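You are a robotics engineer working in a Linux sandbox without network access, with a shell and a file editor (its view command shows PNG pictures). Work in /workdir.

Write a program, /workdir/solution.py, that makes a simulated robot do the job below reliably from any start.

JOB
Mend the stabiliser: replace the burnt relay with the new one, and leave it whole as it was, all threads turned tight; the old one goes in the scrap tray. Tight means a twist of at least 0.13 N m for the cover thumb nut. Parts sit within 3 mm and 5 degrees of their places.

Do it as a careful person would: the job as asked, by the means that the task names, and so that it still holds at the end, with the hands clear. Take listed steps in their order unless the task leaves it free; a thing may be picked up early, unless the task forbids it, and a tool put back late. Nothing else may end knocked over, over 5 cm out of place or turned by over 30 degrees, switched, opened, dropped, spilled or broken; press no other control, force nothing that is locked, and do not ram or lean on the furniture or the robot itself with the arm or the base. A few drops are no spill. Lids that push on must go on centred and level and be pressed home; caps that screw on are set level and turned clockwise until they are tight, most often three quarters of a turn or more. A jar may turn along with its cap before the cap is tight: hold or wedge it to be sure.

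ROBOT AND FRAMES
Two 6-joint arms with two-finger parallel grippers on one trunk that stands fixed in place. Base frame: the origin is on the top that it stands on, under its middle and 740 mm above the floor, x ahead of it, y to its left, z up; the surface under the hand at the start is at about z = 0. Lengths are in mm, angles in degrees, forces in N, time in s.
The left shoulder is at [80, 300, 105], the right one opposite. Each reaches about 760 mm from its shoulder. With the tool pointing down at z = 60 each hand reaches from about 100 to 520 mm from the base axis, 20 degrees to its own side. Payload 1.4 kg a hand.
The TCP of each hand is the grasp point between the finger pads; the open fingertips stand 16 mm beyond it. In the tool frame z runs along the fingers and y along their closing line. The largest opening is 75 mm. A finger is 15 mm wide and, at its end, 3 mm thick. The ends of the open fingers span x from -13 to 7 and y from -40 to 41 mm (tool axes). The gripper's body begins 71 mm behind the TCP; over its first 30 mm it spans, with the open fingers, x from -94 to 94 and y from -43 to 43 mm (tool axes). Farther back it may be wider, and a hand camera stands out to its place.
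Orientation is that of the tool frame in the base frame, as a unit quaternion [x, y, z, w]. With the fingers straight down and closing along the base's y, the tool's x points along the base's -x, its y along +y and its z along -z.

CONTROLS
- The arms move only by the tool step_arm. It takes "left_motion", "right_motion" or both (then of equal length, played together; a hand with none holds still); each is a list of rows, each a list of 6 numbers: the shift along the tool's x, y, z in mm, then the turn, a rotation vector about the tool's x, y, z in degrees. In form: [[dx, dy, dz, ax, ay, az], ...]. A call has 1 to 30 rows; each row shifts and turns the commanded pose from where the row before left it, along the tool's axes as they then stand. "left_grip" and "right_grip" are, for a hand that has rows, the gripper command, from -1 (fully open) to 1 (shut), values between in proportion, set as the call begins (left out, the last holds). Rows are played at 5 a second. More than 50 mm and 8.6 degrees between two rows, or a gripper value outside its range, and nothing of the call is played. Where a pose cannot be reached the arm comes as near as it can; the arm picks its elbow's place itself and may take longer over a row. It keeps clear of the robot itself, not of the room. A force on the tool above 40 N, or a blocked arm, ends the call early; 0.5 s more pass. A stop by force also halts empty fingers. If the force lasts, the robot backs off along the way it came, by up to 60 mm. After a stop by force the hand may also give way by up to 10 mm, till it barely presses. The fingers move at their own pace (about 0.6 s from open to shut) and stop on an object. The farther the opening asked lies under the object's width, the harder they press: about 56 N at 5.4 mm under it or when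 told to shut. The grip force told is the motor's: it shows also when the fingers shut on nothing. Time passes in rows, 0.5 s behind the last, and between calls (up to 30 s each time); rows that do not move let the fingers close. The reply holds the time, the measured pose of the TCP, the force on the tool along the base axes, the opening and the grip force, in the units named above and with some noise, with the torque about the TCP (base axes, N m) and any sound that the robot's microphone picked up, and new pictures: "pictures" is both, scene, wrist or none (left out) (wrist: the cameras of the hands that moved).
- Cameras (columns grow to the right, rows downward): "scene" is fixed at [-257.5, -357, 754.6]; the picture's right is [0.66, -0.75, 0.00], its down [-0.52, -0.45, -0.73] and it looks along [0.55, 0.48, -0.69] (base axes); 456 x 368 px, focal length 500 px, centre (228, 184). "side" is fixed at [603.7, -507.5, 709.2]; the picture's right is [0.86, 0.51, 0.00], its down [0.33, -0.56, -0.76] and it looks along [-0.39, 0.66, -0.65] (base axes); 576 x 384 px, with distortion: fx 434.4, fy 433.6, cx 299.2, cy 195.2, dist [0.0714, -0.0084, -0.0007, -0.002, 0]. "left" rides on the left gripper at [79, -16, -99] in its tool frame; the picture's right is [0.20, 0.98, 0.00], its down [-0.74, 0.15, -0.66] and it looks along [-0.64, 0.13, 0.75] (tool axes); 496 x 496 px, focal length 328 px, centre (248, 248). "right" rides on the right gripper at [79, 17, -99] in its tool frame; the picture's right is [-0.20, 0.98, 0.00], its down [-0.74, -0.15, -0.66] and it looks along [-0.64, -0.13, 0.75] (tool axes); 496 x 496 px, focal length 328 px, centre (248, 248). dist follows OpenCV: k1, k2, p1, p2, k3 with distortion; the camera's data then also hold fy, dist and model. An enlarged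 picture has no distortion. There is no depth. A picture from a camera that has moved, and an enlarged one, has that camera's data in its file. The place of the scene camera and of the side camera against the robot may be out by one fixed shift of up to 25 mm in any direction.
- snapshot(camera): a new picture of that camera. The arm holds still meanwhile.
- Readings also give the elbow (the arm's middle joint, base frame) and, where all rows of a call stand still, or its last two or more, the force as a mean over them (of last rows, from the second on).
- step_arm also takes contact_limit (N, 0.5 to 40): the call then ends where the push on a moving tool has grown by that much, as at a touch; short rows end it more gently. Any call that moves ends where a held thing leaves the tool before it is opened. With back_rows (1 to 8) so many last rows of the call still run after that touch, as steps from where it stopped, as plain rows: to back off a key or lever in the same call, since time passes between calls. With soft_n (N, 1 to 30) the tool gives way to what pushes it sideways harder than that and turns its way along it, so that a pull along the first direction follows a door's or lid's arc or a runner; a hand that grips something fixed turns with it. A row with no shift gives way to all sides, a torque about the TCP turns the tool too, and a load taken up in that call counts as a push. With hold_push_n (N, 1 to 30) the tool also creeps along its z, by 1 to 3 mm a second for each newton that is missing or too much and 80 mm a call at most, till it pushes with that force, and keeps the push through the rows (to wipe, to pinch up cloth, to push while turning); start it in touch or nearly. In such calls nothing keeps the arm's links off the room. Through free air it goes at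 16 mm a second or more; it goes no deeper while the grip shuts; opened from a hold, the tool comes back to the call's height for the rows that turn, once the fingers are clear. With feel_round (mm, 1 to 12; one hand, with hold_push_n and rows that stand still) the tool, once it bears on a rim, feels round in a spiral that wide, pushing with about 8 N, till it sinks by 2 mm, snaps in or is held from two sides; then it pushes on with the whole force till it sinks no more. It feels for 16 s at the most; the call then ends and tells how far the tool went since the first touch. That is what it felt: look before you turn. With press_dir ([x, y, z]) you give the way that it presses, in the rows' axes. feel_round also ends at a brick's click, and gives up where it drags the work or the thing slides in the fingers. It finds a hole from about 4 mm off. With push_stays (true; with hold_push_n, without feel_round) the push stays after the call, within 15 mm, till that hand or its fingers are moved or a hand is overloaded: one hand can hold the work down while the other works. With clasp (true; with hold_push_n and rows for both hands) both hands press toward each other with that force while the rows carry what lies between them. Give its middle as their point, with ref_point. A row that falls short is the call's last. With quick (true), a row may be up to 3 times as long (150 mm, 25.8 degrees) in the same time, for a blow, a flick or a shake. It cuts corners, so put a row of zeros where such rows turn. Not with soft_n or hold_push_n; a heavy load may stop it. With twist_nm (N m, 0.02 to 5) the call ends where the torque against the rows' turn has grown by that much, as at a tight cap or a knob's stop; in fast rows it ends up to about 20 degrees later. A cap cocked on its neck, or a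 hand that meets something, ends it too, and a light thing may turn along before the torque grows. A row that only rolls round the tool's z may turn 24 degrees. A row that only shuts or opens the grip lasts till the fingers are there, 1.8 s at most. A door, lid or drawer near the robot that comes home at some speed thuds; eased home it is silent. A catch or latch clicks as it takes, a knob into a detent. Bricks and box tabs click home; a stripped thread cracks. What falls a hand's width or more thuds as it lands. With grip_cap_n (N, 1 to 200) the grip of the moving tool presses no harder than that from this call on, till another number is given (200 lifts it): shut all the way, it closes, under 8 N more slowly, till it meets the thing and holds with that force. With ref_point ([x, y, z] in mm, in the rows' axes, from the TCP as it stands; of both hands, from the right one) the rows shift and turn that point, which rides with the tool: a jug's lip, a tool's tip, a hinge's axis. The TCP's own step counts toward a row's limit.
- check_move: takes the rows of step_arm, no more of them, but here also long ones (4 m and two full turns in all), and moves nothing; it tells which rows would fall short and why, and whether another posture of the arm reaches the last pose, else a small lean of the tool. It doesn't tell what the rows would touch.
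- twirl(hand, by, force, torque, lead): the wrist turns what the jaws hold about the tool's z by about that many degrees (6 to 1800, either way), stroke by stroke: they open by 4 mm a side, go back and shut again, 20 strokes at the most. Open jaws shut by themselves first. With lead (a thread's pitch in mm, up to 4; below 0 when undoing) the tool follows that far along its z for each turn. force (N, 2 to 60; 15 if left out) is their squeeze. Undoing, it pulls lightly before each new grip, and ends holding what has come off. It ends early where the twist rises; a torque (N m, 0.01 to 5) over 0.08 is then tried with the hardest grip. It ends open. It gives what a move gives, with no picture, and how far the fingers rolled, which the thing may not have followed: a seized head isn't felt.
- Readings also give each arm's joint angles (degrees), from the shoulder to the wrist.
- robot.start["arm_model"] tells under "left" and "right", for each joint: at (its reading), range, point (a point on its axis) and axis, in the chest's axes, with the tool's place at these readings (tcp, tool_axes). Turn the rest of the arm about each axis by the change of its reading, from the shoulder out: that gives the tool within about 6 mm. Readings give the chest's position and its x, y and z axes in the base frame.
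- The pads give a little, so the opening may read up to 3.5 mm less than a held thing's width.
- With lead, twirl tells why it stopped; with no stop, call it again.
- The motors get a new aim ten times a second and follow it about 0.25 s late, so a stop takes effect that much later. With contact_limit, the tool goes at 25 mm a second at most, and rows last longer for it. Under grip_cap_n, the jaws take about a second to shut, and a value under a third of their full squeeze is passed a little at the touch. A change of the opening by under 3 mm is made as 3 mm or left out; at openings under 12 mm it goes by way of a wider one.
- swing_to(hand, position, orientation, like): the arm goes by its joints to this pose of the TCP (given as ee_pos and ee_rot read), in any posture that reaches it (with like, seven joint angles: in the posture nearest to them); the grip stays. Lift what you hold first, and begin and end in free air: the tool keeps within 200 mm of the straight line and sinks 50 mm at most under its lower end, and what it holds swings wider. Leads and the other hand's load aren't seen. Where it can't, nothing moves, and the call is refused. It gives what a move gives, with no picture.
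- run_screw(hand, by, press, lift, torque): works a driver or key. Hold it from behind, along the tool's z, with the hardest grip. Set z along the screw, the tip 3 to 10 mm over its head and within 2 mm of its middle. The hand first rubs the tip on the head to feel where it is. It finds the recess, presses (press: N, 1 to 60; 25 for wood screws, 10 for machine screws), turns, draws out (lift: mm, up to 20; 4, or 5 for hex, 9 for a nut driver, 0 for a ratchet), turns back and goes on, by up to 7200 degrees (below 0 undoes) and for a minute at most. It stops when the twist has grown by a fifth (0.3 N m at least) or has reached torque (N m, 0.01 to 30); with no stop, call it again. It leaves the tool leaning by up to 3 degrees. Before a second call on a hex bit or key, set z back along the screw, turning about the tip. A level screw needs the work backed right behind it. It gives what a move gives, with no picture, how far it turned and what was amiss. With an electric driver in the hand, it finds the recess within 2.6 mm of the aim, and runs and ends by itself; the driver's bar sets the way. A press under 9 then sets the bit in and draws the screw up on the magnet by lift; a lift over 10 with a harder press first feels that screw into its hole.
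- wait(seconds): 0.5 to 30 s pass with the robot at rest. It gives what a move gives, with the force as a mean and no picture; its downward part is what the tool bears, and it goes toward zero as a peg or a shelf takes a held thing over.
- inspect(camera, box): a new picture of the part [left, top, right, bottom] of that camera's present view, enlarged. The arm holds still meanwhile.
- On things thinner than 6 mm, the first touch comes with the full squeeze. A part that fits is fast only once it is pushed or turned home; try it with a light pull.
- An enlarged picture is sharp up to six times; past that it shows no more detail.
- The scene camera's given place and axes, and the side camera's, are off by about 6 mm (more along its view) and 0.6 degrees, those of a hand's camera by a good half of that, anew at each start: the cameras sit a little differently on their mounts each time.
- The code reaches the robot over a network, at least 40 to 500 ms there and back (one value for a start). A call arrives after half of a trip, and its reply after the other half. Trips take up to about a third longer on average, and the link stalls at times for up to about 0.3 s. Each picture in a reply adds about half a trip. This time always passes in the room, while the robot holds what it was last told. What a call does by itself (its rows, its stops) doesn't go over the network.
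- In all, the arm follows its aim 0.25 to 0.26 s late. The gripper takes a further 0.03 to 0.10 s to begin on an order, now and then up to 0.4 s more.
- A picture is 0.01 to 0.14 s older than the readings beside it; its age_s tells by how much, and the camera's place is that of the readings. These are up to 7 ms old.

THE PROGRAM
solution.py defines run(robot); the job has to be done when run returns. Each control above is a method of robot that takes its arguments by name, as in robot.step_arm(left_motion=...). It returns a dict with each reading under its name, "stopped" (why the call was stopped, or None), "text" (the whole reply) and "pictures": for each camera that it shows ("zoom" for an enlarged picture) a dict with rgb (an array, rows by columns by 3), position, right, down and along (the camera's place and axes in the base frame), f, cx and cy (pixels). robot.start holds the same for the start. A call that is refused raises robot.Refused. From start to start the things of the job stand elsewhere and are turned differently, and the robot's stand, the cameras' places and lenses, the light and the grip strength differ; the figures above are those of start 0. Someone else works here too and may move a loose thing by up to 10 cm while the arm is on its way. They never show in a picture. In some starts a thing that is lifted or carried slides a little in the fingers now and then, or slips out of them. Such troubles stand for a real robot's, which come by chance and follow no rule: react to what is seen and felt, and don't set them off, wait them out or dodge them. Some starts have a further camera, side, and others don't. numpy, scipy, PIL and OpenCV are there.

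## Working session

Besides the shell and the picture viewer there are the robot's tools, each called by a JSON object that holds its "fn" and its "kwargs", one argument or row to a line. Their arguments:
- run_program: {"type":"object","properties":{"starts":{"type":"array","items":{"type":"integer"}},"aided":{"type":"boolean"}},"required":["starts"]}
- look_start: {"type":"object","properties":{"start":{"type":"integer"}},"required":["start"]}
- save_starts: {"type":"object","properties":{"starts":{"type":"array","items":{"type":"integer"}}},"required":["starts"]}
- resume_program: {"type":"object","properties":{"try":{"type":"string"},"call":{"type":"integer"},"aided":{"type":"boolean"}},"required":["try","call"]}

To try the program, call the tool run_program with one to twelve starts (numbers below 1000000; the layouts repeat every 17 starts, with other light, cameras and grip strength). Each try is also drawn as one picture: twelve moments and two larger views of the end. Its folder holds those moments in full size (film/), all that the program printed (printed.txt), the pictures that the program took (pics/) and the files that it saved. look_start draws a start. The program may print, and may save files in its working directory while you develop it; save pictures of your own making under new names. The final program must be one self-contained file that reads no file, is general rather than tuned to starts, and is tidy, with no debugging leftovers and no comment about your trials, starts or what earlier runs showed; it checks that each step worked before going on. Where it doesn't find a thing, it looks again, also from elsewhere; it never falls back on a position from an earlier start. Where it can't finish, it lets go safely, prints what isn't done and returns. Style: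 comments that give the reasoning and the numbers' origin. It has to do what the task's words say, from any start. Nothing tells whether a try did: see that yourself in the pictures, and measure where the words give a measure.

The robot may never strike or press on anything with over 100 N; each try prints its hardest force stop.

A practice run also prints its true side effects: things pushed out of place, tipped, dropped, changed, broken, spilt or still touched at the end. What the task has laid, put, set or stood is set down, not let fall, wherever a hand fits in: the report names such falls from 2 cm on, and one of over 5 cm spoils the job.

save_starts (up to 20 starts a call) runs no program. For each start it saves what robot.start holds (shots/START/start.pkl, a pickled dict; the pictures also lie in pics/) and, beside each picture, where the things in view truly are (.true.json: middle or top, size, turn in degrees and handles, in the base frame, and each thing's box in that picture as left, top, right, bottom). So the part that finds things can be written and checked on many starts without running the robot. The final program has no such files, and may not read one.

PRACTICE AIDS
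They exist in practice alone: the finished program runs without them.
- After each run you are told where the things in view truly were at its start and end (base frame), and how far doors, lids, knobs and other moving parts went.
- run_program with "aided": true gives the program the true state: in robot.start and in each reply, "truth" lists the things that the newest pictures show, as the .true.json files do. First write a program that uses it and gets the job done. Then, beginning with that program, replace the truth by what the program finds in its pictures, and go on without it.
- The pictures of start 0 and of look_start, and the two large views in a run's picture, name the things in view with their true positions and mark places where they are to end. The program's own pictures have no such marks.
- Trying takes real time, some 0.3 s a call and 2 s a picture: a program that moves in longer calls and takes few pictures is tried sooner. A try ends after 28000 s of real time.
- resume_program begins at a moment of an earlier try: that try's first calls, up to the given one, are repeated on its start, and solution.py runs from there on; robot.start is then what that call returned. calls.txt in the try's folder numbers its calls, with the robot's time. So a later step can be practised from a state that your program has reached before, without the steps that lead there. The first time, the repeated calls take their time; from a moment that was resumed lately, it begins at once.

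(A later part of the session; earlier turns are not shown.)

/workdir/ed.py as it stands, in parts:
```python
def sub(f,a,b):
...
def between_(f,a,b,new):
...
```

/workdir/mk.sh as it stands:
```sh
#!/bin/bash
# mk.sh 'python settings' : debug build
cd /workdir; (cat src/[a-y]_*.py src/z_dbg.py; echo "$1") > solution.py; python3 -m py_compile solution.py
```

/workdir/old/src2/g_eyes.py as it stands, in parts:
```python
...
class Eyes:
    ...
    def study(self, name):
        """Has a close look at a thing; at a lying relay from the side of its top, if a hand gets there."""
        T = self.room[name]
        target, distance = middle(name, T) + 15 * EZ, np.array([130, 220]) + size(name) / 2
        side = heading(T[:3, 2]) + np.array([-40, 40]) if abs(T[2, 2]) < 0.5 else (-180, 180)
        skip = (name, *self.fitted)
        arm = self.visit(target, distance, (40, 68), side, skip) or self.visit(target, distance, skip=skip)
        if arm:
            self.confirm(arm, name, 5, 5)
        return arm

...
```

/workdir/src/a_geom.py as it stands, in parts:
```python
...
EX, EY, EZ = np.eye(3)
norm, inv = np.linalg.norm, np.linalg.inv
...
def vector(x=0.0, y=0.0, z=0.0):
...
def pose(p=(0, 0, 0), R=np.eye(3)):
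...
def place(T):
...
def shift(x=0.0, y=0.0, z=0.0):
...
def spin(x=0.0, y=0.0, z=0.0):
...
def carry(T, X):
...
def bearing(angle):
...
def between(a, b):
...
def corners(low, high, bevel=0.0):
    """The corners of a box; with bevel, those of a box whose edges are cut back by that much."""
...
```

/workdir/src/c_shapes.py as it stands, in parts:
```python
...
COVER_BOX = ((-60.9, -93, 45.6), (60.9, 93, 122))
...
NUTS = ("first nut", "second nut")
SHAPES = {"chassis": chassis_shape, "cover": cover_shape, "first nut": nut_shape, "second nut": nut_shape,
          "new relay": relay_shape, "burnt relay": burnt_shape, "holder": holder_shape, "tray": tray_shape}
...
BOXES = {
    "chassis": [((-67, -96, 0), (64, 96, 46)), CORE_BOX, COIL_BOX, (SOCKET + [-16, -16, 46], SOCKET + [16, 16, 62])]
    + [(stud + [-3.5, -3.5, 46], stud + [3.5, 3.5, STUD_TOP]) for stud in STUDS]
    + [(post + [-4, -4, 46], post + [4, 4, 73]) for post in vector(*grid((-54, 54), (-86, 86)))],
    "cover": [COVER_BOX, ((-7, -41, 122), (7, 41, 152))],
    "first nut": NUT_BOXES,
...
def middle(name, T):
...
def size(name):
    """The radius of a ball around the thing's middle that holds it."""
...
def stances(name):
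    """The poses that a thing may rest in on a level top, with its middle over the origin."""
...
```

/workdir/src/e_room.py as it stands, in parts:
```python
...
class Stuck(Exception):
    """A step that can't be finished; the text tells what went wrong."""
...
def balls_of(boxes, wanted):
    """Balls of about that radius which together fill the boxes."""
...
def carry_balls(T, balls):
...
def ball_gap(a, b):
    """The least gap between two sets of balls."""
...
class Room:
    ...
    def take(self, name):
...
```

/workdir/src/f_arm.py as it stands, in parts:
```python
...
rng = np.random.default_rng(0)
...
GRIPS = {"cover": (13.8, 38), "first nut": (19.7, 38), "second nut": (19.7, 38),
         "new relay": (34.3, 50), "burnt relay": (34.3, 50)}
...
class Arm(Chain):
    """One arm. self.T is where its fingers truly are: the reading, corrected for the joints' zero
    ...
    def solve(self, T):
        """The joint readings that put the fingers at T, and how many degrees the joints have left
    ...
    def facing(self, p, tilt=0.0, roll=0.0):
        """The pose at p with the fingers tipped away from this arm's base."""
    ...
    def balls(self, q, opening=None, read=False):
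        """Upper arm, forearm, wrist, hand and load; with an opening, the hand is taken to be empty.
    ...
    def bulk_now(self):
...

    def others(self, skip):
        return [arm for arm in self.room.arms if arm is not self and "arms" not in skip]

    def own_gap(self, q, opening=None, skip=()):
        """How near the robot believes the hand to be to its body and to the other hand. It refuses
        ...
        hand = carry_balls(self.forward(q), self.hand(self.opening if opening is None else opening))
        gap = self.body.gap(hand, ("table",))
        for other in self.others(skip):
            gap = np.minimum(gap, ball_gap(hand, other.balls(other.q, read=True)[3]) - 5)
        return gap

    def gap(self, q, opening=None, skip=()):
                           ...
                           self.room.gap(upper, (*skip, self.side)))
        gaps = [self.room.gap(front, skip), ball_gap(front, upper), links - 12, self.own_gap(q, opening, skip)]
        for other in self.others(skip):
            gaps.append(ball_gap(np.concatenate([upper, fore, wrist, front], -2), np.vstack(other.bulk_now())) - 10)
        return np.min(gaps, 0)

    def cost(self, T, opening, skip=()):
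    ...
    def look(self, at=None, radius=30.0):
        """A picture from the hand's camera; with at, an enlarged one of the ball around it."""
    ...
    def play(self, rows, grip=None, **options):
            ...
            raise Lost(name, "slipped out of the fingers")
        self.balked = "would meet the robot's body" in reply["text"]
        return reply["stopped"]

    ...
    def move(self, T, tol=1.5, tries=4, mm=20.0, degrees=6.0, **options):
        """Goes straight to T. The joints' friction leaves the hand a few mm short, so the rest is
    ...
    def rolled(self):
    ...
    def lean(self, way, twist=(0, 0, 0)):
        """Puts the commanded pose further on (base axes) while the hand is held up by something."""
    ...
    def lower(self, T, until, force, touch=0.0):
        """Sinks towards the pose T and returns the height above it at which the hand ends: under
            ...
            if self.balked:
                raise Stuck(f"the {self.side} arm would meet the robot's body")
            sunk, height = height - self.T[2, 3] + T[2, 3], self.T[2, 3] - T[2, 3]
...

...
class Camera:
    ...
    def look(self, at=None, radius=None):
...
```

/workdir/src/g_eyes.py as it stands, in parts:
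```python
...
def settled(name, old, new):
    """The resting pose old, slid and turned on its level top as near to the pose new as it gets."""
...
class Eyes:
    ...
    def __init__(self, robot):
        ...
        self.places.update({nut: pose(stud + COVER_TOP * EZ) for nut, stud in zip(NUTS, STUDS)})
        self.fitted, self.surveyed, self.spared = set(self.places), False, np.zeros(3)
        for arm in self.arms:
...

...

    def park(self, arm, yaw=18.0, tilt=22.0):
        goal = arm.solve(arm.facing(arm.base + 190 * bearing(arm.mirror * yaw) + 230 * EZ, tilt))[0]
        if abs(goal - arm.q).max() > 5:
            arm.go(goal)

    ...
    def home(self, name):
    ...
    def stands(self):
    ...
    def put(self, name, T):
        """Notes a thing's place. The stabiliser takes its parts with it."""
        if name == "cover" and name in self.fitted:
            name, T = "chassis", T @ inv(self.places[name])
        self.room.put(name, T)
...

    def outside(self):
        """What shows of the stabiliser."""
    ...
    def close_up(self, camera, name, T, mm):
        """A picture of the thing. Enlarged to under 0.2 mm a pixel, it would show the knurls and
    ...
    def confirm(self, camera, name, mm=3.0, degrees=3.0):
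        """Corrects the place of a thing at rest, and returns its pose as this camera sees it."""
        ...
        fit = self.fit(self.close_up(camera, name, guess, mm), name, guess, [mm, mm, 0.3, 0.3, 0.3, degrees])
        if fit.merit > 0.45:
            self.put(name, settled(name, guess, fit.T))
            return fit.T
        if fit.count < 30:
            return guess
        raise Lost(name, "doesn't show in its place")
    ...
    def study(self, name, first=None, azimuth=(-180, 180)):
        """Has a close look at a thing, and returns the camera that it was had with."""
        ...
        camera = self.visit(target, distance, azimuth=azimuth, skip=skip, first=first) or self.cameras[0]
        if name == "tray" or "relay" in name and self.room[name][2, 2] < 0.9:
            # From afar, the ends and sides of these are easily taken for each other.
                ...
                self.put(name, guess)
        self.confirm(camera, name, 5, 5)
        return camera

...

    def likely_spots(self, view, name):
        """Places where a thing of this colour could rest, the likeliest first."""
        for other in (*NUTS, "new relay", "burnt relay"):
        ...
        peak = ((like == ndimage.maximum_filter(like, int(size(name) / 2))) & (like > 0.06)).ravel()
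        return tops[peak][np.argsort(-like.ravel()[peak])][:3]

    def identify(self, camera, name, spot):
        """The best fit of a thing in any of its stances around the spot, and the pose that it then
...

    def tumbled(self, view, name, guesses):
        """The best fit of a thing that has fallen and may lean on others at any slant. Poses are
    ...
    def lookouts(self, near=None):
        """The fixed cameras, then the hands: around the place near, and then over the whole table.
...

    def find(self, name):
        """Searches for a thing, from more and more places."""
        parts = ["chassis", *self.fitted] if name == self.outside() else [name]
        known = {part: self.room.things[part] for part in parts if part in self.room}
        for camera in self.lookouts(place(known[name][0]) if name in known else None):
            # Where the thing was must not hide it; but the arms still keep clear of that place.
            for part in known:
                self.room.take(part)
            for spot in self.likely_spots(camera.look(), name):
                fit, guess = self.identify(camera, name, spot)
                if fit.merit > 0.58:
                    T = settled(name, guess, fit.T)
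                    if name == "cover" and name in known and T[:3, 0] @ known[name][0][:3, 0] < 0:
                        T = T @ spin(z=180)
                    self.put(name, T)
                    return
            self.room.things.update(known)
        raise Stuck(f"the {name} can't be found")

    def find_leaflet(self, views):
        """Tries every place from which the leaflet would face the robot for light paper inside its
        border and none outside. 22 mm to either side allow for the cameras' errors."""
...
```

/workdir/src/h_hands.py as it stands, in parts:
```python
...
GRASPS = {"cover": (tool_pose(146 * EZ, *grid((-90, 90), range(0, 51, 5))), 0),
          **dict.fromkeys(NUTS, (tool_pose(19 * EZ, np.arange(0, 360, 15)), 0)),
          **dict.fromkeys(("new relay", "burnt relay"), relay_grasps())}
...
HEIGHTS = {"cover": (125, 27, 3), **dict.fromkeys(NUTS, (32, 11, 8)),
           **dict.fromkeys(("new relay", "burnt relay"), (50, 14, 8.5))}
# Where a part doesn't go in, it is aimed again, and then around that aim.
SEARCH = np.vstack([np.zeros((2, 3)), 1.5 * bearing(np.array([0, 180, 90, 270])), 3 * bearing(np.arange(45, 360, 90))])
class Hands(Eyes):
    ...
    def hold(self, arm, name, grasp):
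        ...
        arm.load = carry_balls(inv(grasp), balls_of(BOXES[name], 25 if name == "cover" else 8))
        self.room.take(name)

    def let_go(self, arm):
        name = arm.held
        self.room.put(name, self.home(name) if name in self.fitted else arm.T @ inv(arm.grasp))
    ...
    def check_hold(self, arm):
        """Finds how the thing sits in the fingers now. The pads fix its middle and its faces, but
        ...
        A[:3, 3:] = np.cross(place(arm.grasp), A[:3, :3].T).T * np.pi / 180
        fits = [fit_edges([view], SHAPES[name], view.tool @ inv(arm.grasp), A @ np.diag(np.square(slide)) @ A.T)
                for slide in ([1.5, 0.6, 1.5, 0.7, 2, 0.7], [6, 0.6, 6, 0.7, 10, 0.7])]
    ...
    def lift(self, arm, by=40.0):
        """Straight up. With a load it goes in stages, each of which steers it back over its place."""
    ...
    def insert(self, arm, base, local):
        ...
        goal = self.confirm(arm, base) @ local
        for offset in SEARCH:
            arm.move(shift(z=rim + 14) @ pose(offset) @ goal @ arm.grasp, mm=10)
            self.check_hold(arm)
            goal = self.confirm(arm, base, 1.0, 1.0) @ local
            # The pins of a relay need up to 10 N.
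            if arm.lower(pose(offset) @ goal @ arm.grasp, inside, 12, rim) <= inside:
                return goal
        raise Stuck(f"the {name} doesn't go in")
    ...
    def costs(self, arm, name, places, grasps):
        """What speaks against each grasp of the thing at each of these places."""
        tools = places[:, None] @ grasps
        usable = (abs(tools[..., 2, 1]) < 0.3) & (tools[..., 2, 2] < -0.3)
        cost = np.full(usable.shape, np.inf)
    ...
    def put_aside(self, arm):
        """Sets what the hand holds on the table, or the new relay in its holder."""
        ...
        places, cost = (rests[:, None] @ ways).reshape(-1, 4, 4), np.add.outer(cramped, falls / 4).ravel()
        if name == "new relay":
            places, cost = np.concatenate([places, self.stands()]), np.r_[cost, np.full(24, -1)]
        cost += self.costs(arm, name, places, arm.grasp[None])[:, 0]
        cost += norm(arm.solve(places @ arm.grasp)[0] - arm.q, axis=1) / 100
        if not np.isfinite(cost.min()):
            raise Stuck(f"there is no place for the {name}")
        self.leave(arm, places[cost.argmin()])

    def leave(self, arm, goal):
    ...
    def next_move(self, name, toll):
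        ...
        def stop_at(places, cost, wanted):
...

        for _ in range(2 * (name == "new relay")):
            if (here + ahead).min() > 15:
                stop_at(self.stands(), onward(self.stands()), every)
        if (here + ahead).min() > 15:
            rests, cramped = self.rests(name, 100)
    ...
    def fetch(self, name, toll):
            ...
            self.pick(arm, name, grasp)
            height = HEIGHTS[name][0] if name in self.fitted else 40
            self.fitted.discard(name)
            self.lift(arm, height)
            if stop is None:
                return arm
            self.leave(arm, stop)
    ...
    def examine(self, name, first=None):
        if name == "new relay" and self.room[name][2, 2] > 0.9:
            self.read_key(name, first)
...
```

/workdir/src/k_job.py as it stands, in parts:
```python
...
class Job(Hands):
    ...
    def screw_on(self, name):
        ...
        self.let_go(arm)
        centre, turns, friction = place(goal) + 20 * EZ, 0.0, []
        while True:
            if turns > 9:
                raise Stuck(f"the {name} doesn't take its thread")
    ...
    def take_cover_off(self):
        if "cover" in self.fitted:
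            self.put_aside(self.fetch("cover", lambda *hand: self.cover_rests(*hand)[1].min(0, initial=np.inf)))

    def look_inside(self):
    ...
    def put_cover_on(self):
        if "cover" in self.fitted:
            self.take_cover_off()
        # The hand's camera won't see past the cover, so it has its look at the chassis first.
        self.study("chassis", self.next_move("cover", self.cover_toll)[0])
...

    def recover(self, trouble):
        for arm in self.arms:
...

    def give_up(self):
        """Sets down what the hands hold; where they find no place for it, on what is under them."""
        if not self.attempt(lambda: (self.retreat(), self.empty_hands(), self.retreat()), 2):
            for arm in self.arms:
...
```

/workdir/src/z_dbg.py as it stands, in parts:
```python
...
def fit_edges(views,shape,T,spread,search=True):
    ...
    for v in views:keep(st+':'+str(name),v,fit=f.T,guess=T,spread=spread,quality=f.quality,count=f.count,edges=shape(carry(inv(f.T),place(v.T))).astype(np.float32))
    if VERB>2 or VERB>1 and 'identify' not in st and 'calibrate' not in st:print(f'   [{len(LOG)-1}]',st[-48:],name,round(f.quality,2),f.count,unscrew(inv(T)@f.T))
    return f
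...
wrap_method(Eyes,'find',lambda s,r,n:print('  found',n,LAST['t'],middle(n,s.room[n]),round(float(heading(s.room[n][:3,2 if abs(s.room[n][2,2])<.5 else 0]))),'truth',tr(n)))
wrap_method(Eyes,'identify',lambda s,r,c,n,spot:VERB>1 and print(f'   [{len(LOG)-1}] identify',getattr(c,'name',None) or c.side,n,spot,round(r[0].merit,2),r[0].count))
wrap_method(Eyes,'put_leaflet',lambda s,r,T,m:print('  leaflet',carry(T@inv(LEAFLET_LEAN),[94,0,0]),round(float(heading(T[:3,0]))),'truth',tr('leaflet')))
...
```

View /workdir/v/a.png

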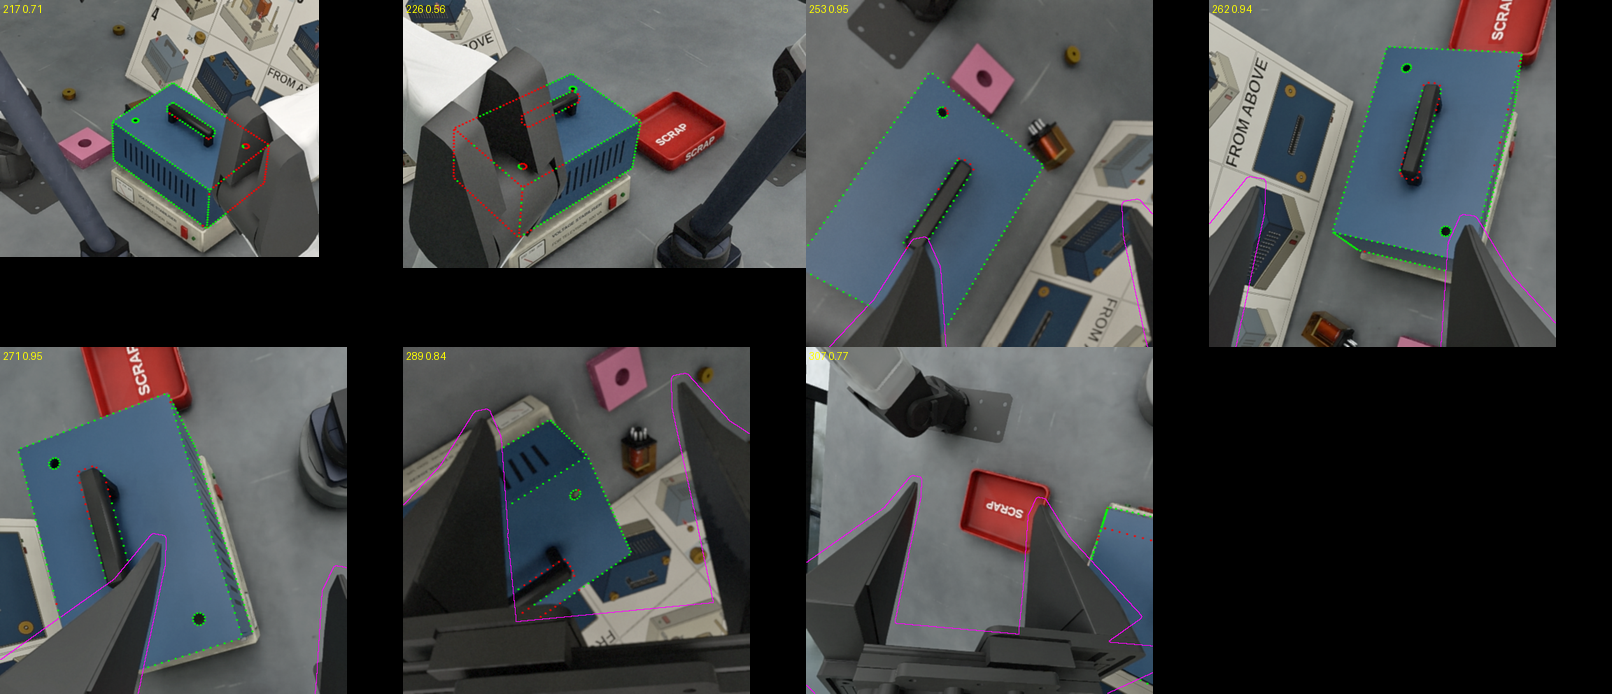

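```bash
cd /workdir && python3 - <<'E'
exec(open('/workdir/ed.py').read())
# --- arm: the other arm counts as parked in planning
sub('f_arm.py','''    def others(self, skip):
        return [arm for arm in self.room.arms if arm is not self and "arms" not in skip]
''','''    def parking(self, yaw=18.0, tilt=22.0):
        return self.solve(self.facing(self.base + 190 * bearing(self.mirror * yaw) + 230 * EZ, tilt))[0]

    def partner(self, skip, read=False):
        """The other arm's balls. Plans skip "arms": they count on it being parked by then."""
        other = self.room.arms[self is self.room.arms[0]]
        return other.balls(other.parking(), 75, read) if "arms" in skip else other.balls(other.q, None, read)
''')
sub('f_arm.py','''        gap = self.body.gap(hand, ("table",))
        for other in self.others(skip):
            gap = np.minimum(gap, ball_gap(hand, other.balls(other.q, read=True)[3]) - 5)
        return gap
''','''        return np.minimum(self.body.gap(hand, ("table",)), ball_gap(hand, self.partner(skip, True)[3]) - 5)
''')
sub('f_arm.py','''        gaps = [self.room.gap(front, skip), ball_gap(front, upper), links - 12, self.own_gap(q, opening, skip)]
        for other in self.others(skip):
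            gaps.append(ball_gap(np.concatenate([upper, fore, wrist, front], -2), np.vstack(other.bulk_now())) - 10)
        return np.min(gaps, 0)
''','''        arms = ball_gap(np.concatenate([fore, wrist, front], -2), np.vstack(self.partner(skip))) - 10
        arms = np.minimum(arms, ball_gap(upper, np.vstack(self.partner(skip))) - 10)
        return np.min([self.room.gap(front, skip), ball_gap(front, upper), links - 12, arms,
                       self.own_gap(q, opening, skip)], 0)
''')
sub('f_arm.py','''        arms = ball_gap(np.concatenate([fore, wrist, front], -2), np.vstack(self.partner(skip))) - 10
        arms = np.minimum(arms, ball_gap(upper, np.vstack(self.partner(skip))) - 10)
''','''        arms = ball_gap(np.concatenate([upper, fore, wrist, front], -2), np.vstack(self.partner(skip))) - 10
''')
sub('f_arm.py','''        for other in self.others(skip):
            good &= ball_gap(sight, np.vstack(other.bulk_now())) > 0
        return q[good]''','''        return q[good & (ball_gap(sight, np.vstack(self.partner(skip))) > 0)]''')
sub('f_arm.py','''self.balked = "would meet the robot's body" in reply["text"]''','''self.balked = "would meet the robot's body" in reply["text"] or "leant on" in reply["text"]''')
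sub('f_arm.py','''raise Stuck(f"the {self.side} arm would meet the robot's body")''','''raise Stuck(f"something is in the way of the {self.side} arm")''')
sub('g_eyes.py','''    def park(self, arm, yaw=18.0, tilt=22.0):
        goal = arm.solve(arm.facing(arm.base + 190 * bearing(arm.mirror * yaw) + 230 * EZ, tilt))[0]
''','''    def park(self, arm, *stance):
        goal = arm.parking(*stance)
''')
# --- eyes
sub('g_eyes.py','''        if name == "cover" and name in self.fitted:
            name, T = "chassis"''','''        if name == "cover" and name in self.room and T[:3, 0] @ self.room[name][:3, 0] < 0:
            # The cover looks the same from both sides, but it is to go back as it was.
            T = T @ spin(z=180)
        if name == "cover" and name in self.fitted:
            name, T = "chassis"''')
sub('g_eyes.py','''        if fit.count < 30:
            return guess''','''        if fit.count < (30 if fit.quality > 0.3 else 15):
            # Too little of it shows to tell anything new.
            return guess''')
between_('g_eyes.py','''        if name == "tray" or "relay" in name and''','''        self.confirm(camera, name, 5, 5)
        return camera''','''        T = self.room[name]
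        if name not in ("chassis", "holder", *self.fitted) and not ("relay" in name and T[2, 2] > 0.99):
            # From afar, a loose thing's ends and sides are easily taken for each other.
            low = carry(T, corners(*BOXES[name][0]))[:, 2].min()
            fit, T = self.identify(camera, name, vector(*target[:2], low), [T])
            if fit.merit > 0.5:
                self.put(name, T)
''')
sub('g_eyes.py','''    def likely_spots(self, view, name):
        """Places where a thing of this colour could rest, the likeliest first."""''','''    def likely_spots(self, view, name, near=None):
        """Places where a thing of this colour could rest, the likeliest first. A thing that fell or
        was moved is seldom more than 120 mm from the place near."""''')
sub('g_eyes.py','''        return tops[peak][np.argsort(-like.ravel()[peak])][:3]''','''        spots, like = tops[peak], like.ravel()[peak]
        if near is not None:
            like = like / (1 + (norm((spots - near)[:, :2], axis=1) / 120) ** 4)
        return spots[np.argsort(-like)][:3]''')
between_('g_eyes.py','    def identify(','    def tumbled(','''    def identify(self, camera, name, spot, last=()):
        """The best fit of a thing in any of its stances around the spot, and the pose that it then
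        rests in. The search misses now and then, so a poor one is made again around its best.
        last holds poses near which a thing that was carried may also have come to lean."""
        mm, tried = 4 + size(name) / 7, []
        view = self.close_up(camera, name, pose(spot) @ stances(name)[0], mm)
        for _ in range(3):
            guesses = pose(spot) @ spin(z=rng.uniform(-10, 10)) @ stances(name)
            if name == "new relay" and "holder" in self.room and norm(spot - place(self.room["holder"])) < 50:
                guesses = np.concatenate([guesses, self.stands()[:6:2]])
            tried += [(self.fit(view, name, T, [mm, mm, 0.5, 0.5, 0.5, 9]), T) for T in guesses]
            fit, guess = max(tried, key=lambda pair: pair[0].evidence)
            guess = settled(name, guess, fit.T)
            fit = self.fit(view, name, guess, [3, 3, 0.5, 0.5, 0.5, 3])
            if fit.merit > 0.7 and fit.count > 2 * size(name):
                return fit, settled(name, guess, fit.T)
            spot = vector(*(middle(name, guess)[:2] + rng.normal(size=2) * mm / 2), spot[2])
        if len(last) and name in self.carried - self.fitted:
            free = self.tumbled(view, name, [guess, *last])
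            if free.merit > 0.66 and free.evidence > 1.3 * fit.evidence:
                return free, free.T
        return fit, settled(name, guess, fit.T)

''')
between_('g_eyes.py','    def find(self, name):','    def find_leaflet(','''    def find(self, name):
        """Searches for a thing, from more and more places."""
        parts = ["chassis", *self.fitted] if name == self.outside() else [name]
        known = {part: self.room.things[part] for part in parts if part in self.room}
        near, last = None, ()
        if name in known:
            near = middle(name, self.room[name])
            last = shift(z=np.linspace(0, middle(name, stances(name)[0])[2] - near[2], 4)) @ self.room[name]
        for camera in self.lookouts(near):
            # Where the thing was must not hide it; but the arms still keep clear of that place.
            for part in known:
                self.room.take(part)
            spots = self.likely_spots(camera.look(), name, near)
            found = next((T for fit, T in (self.identify(camera, name, spot, last) for spot in spots)
                          if fit.merit > 0.6), None)
            self.room.things.update(known)
            if found is not None:
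                return self.put(name, found)
        raise Stuck(f"the {name} can't be found")

''')
sub('g_eyes.py','''self.fitted, self.surveyed, self.spared = set(self.places), False, np.zeros(3)''','''self.fitted, self.carried, self.lost = set(self.places), set(), set()
        self.surveyed, self.spared = False, np.zeros(3)''')
# --- hands
sub('h_hands.py','''        self.room.take(name)

    def let_go''','''        self.room.take(name)
        self.carried.add(name)

    def let_go''')
between_('h_hands.py','''        fits = [fit_edges([view], SHAPES[name]''','''        if fit.merit > 0.45:
            self.hold''','''        near, far = (fit_edges([view], SHAPES[name], view.tool @ inv(arm.grasp), A @ np.diag(slide) ** 2 @ A.T, search)
                     for slide, search in (([1, 0.5, 1, 0.5, 1.2, 0.5], False), ([4, 0.6, 4, 0.7, 7, 0.7], True)))
        fit = far if far.merit > near.merit + 0.12 else near
''')
sub('h_hands.py','''        for offset in SEARCH:
            arm.move(shift(z=rim + 14) @ pose(offset) @ goal @ arm.grasp, mm=10)
            self.check_hold(arm)
            goal = self.confirm(arm, base, 1.0, 1.0) @ local
            # The pins of a relay need up to 10 N.
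            if arm.lower(pose(offset) @ goal @ arm.grasp, inside, 12, rim) <= inside:
''','''        for k, offset in enumerate(SEARCH):
            arm.move(shift(z=rim + 14) @ pose(offset) @ goal @ arm.grasp, mm=10)
            self.check_hold(arm)
            goal = self.confirm(arm, base, *(3, 3) if k else (1, 1)) @ local
            if arm.lower(pose(offset) @ goal @ arm.grasp, inside, PUSH[base], rim) <= inside:
''')
sub('h_hands.py','''# Where a part doesn't go in,''','''# How hard a part is pushed into each thing: pins need up to 10 N, and the holder is light.
PUSH = {"chassis": 12, "cover": 5, "holder": 4}
# Where a part doesn't go in,''')
sub('h_hands.py','''        for _ in range(2 * (name == "new relay")):
            if (here + ahead).min() > 15:
                stop_at(self.stands(), onward(self.stands()), every)
''','''        if name == "new relay":
            # Its key is read while it stands in the holder, so it has to have been there.
            for unread in self.room[name][2, 2] < 0.99, False:
                if unread or (here + ahead).min() > 15:
                    cost = onward(self.stands())
                    ahead += np.inf if unread else 0
                    stop_at(self.stands(), cost, every)
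''')
sub('h_hands.py','''            height = HEIGHTS[name][0] if name in self.fitted else 40
            self.fitted.discard(name)
            self.lift(arm, height)
''','''            self.fitted.discard(name)
            within = self.room.gap(arm.bulk_now()[4], ("table", "holder")) < 0
            self.lift(arm, max(40, within * HEIGHTS[name][0]))
''')
sub('h_hands.py','''        if name == "new relay" and self.room[name][2, 2] > 0.9:''','''        if name == "new relay" and self.room[name][2, 2] > 0.99:''')
sub('h_hands.py','''        usable = (abs(tools[..., 2, 1]) < 0.3) &''','''        usable = (abs(tools[..., 2, 1]) < (0.55 if name == "cover" else 0.3)) &''')
# --- job
sub('k_job.py','''        centre, turns, friction = place(goal) + 20 * EZ, 0.0, []
''','''        centre, turns, friction = place(goal) + 20 * EZ, 0.0, []
        arm.move(arm.facing(centre + 5 * EZ, 0, arm.rolled()), tries=2)
''')
sub('k_job.py','''        if "cover" in self.fitted:
            self.put_aside(self.fetch("cover", lambda''','''        """Where it fell on something, it is also moved to a free place."""
        T = self.room["cover"]
        if T[2, 2] < 0.999 or self.room.gap(carry_balls(T, balls_of([COVER_BOX], 25)), ("cover", "table")) < 0:
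            self.put_aside(self.fetch("cover", lambda''')
sub('k_job.py','''        if "cover" in self.fitted:
            self.take_cover_off()
''','''        self.take_cover_off()
''')
between_('k_job.py','    def recover(','    def give_up(','''    def recover(self):
        for arm in self.arms:
            arm.mishaps = np.vstack([arm.mishaps, arm.q])
        self.retreat()
        for name in sorted(self.lost):
            sought = self.outside() if name in ("chassis", *self.fitted) else name
            self.find(sought)
            self.study(sought)
            if name in NUTS and "cover" in self.fitted and norm(place(inv(self.home(name)) @ self.room[name])[:2]) < 4:
                self.fitted.add(name)
            self.lost.remove(name)
        # The burnt relay can go on to the tray; anything else is taken anew.
        if "burnt relay" in self.room:
            self.empty_hands()

    def attempt(self, step, tries=6):
        """Whether the step could be done. Whatever stops it, the hands draw back, look for what
        is lost and begin anew."""
        for k in range(tries):
            try:
                if k:
                    self.recover()
                step()
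                return True
            except Exception as trouble:
                print(f"Trouble: {trouble}.")
                if isinstance(trouble, Lost) and self.surveyed:
                    self.lost.add(trouble.name)
        return False

''')
sub('k_job.py','''        if not self.attempt(lambda: (self.retreat(), self.empty''','''        self.lost.clear()
        if not self.attempt(lambda: (self.retreat(), self.empty''')
sub('z_dbg.py','lambda s,r,c,n,spot:VERB>1','lambda s,r,c,n,spot,*x:VERB>1')
sub('z_dbg.py',"round(r[0].merit,2),r[0].count))","round(r[0].merit,2),round(r[0].count),middle(n,r[1]),round(float(between(r[1][:3,2],EZ)))))")
sub('z_dbg.py',"round(f.quality,2),f.count,unscrew","round(f.quality,2),round(f.count),unscrew")
E
time python3 -c "exec(open('x/b5.py').read())"
```

```text
L0 | spared [ 400. -500.] | - | l b90 [-0. -5. 29.] own195 -> [310. 388.  18.] (3s) | l b50 [-0. -4. 32.] own111 -> [223. 210.  24.] (1s) | l b20 [ 0.  2. 34.] own59 -> None (0s)
L1 | spared [ 350. -500.] | - | r b80 [-0. -5. 30.] own22 -> [ 200. -315.   18.] (1s) | l b50 [-0. -4. 32.] own66 -> [173. 260.  24.] (0s) | l b20 [-2.  0. 34.] own26 -> None (0s)
L2 | spared [450. 350.] | - | l b60 [-0. -4. 32.] own32 -> [223. 110.  24.] (1s) | r b10 [-0. -1. 34.] own104 -> None (0s)
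L3 | spared [350. 500.] | - | l b50 [-0. -4. 32.] own98 -> [223. 210.  24.] (1s) | r b20 [-2.  0. 34.] own55 -> None (0s)
L4 | spared [ 400. -500.] | - | l b50 [-0. -4. 32.] own134 -> [223. 210.  24.] (1s) | l b20 [ 0.  2. 34.] own53 -> None (0s)
L5 | spared [400. 500.] | - | l b50 [-0. -4. 32.] own55 -> [223. 210.  24.] (1s) | r b30 [-2.  0. 33.] own48 -> None (0s)
L6 | spared [400. 500.] | - | r b90 [ -0. -22.  26.] own12 -> [ 95. 114.  18.] (3s) | r b50 [-0. -4. 32.] own22 -> [223. 110.  24.] (1s) | r b10 [-0. -1. 34.] own113 -> None (0s)
L7 | spared [450. 450.] | - | l b100 [-0. -5. 28.] own29 -> [305. 286.  17.] (4s) | l b60 [-0. -4. 32.] own92 -> [223. 110.  24.] (1s) | r b10 [-0. -1. 34.] own104 -> None (0s)
L8 | spared [ 350. -500.] | - | r b90 [-0. -5. 29.] own194 -> [ 400. -285.   18.] (3s) | r b60 [-0. -4. 32.] own214 -> [173. 210.  24.] (1s) | r b30 [-2.  0. 33.] own71 -> None (0s)
L9 | spared [500. 500.] | - | l b100 [-0. -5. 28.] own68 -> [395. 114.  18.] (3s) | r b60 [-0. -4. 32.] own237 -> [223. 210.  24.] (1s) | l b20 [-2.  0. 34.] own32 -> None (0s)
L10 | spared [ 400. -450.] | - | l b90 [-0. -5. 29.] own36 -> [313. 392.  18.] (2s) | l b50 [-0. -4. 32.] own57 -> [173. 260.  24.] (0s) | l b30 [-3.  0. 33.] own19 -> None (0s)
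L11 | spared [400. 450.] | - | l b50 [ -0. -10.  34.] own13 -> [223. 110.  24.] (1s) | r b10 [-0. -1. 34.] own100 -> None (0s)
L12 | spared [ 400. -500.] | - | r b100 [-0. -5. 28.] own23 -> [ 400. -185.   18.] (3s) | r b60 [-0. -4. 32.] own216 -> [223. 210.  24.] (1s) | l b20 [-2.  0. 34.] own31 -> None (0s)
L13 | spared [ 350. -500.] | - | l b100 [-0. -5. 28.] own61 -> [213. 492.  18.] (1s) | l b50 [-0. -4. 32.] own63 -> [173. 260.  24.] (0s) | l b20 [-2.  0. 34.] own31 -> None (0s)
L14 | spared [ 400. -500.] | - | l b50 [-0. -4. 32.] own38 -> [223. 210.  24.] (1s) | r b30 [-2.  0. 33.] own52 -> None (0s)
L15 | spared [350. 500.] | - | l b60 [ -0. -11.  32.] own11 -> [223. 210.  24.] (1s) | l b0 [ 0. -0. 34.] own58 -> None (0s)
L16 | spared [450. 450.] | - | r b70 [ -0. -21.  34.] own81 -> [187. 208.  17.] (3s) | r b60 [-0. -4. 32.] own99 -> [107. 120.  24.] (1s) | r b10 [-0. -1. 34.] own63 -> None (0s)
real	0m34.040s
user	0m59.597s
sys	0m4.795s
```

```bash
cd /workdir && cat > x/b6.py <<'E'
exec(open('x/bench.py').read())
for seed in (1,2,3):
    j,t=job_for(16,seed);j.fitted.discard('burnt relay');j.room.take('burnt relay')
    G,fee=GRASPS['new relay'];T=j.room['new relay']
    for a in j.arms:
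        c=j.costs(a,'new relay',T[None],G)[0]
        for g in np.argsort(c+fee)[:5]:
            if np.isfinite(c[g]):
                q,s=a.solve(T@G[g]);u,f,w,h,_=a.balls(q,50);sk=('new relay','arms')
                print(seed,a.side,gs(G[g]),f'c{c[g]:.1f} fee{fee[g]} slack{s:.0f} gap{a.gap(q,50,sk):.0f} hand{j.room.gap(h,sk):.0f} own{a.own_gap(q,50,sk):.0f} arms{ball_gap(np.vstack([u,f,w,h]),np.vstack(a.partner(sk))):.0f}',q.round())
    a,g,stop=j.next_move('new relay',j.socket_toll);print('->',a.side,gs(g),place(stop))
E
python3 -c "exec(open('x/b6.py').read())"
```

```text
1 right b90 [ -0. -22.  26.] c1.3 fee4.0 slack9 gap3 hand3 own87 arms47 [81. 49. 53. 79. 88. 83.]
1 right b80 [ -0. -22.  30.] c1.6 fee4.0 slack9 gap2 hand2 own79 arms21 [85. 48. 53. 79. 98. 87.]
1 right b100 [ -0. -22.  22.] c1.6 fee4.0 slack8 gap2 hand2 own98 arms51 [77. 52. 50. 80. 78. 79.]
1 right b70 [ -0. -21.  34.] c2.1 fee4.0 slack8 gap2 hand2 own71 arms23 [ 99.  53.  51.  80. 108. -78.]
-> right b80 [ -0. -22.  30.] [315.07  97.34  17.5 ]
2 right b90 [ -0. -22.  26.] c1.2 fee4.0 slack11 gap3 hand3 own86 arms52 [82. 49. 54. 77. 89. 83.]
2 right b100 [ -0. -22.  22.] c1.5 fee4.0 slack10 gap2 hand2 own95 arms48 [78. 51. 52. 78. 80. 79.]
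2 right b80 [ -0. -22.  30.] c1.5 fee4.0 slack11 gap2 hand2 own78 arms25 [86. 48. 54. 77. 99. 87.]
2 right b110 [ -0. -21.  18.] c2.1 fee4.0 slack8 gap1 hand1 own106 arms48 [75. 55. 49. 80. 70. 74.]
-> right b90 [ -0. -22.  26.] [113.25 -92.35  17.5 ]
3 right b90 [ -0. -22.  26.] c1.4 fee4.0 slack8 gap3 hand3 own87 arms51 [81. 50. 52. 80. 90. 81.]
3 right b80 [ -0. -22.  30.] c1.7 fee4.0 slack9 gap2 hand2 own78 arms25 [ 85.  49.  54.  79. 100.  85.]
3 right b100 [ -0. -22.  22.] c1.8 fee4.0 slack7 gap2 hand2 own98 arms58 [77. 53. 50. 81. 81. 77.]
3 right b70 [ -0. -21.  34.] c2.1 fee4.0 slack8 gap2 hand2 own68 arms26 [ 99.  53.  52.  80. 110. -80.]
-> right b100 [ -0. -22.  22.] [184.93 197.34  17.5 ]
```

```bash
cd /workdir && cat >> src/z_dbg.py <<'E'

DROP=0;MOVE=0;DR={}
def drng(robot):
    if 'g' not in DR:DR['g']=np.random.default_rng(int(abs(np.array(robot.start['left_ee_pos']+robot.start['right_ee_pos'])@[10,1e3,1e5,7,13,1e2])))
    return DR['g']
_play=Arm.play
def play(s,rows,grip=None,**o):
    st=stack()
    if DROP and s.held and 'nut' not in s.held and not any(w in st for w in('pull','recover','bear','give_up')) and s.held not in DR.get('fitted',()):
        g=drng(s.robot);key=(st.split('/')[0],s.held)
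        if key not in DR:DR[key]=int(g.integers(3,12)) if g.random()<DROP else -1
        DR[key]-=1
        if DR[key]==0 and 'lower' not in st:
            name=s.held;s.held=None;_play(s,rows[:2],GRIPS[name][1]+8);_play(s,np.zeros((2,6)));s.held=name
            print('DROP',name,st[-40:],middle(name,s.T@inv(s.grasp)),loud=True)
            return _play(s,np.zeros((3,6)),0)
    return _play(s,rows,grip,**o)
Arm.play=play
_att=Job.attempt
def attempt(s,step,tries=6):
    n=getattr(step,'__name__','')
    if MOVE and n in('scrap','plug','put_cover_on','<lambda>') and 'chassis' in s.room:
        g=drng(s.arms[0].robot)
        names={'scrap':['tray'],'plug':['new relay','holder'],'put_cover_on':['cover']}.get(n,[x for x in NUTS if x not in s.fitted][:1] if 'new relay' in s.fitted else [])
        for name in names:
            if g.random()<MOVE:
                for _ in range(50):
                    T=pose(g.uniform(30,100)*bearing(g.uniform(0,360)))@s.room[name]@(np.eye(4) if 'relay' in name else spin(z=g.uniform(-15,15)))
                    if s.room.gap(carry_balls(T,balls_of(BOXES[name],10)),(name,'table'))>5:
                        print('MOVE',name,place(T)-place(s.room[name]),loud=True);s.room.put(name,T);break
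    return _att(s,step,tries)
Job.attempt=attempt
E
./mk.sh 'DROP=0.6'
```

```text
(no output)
```

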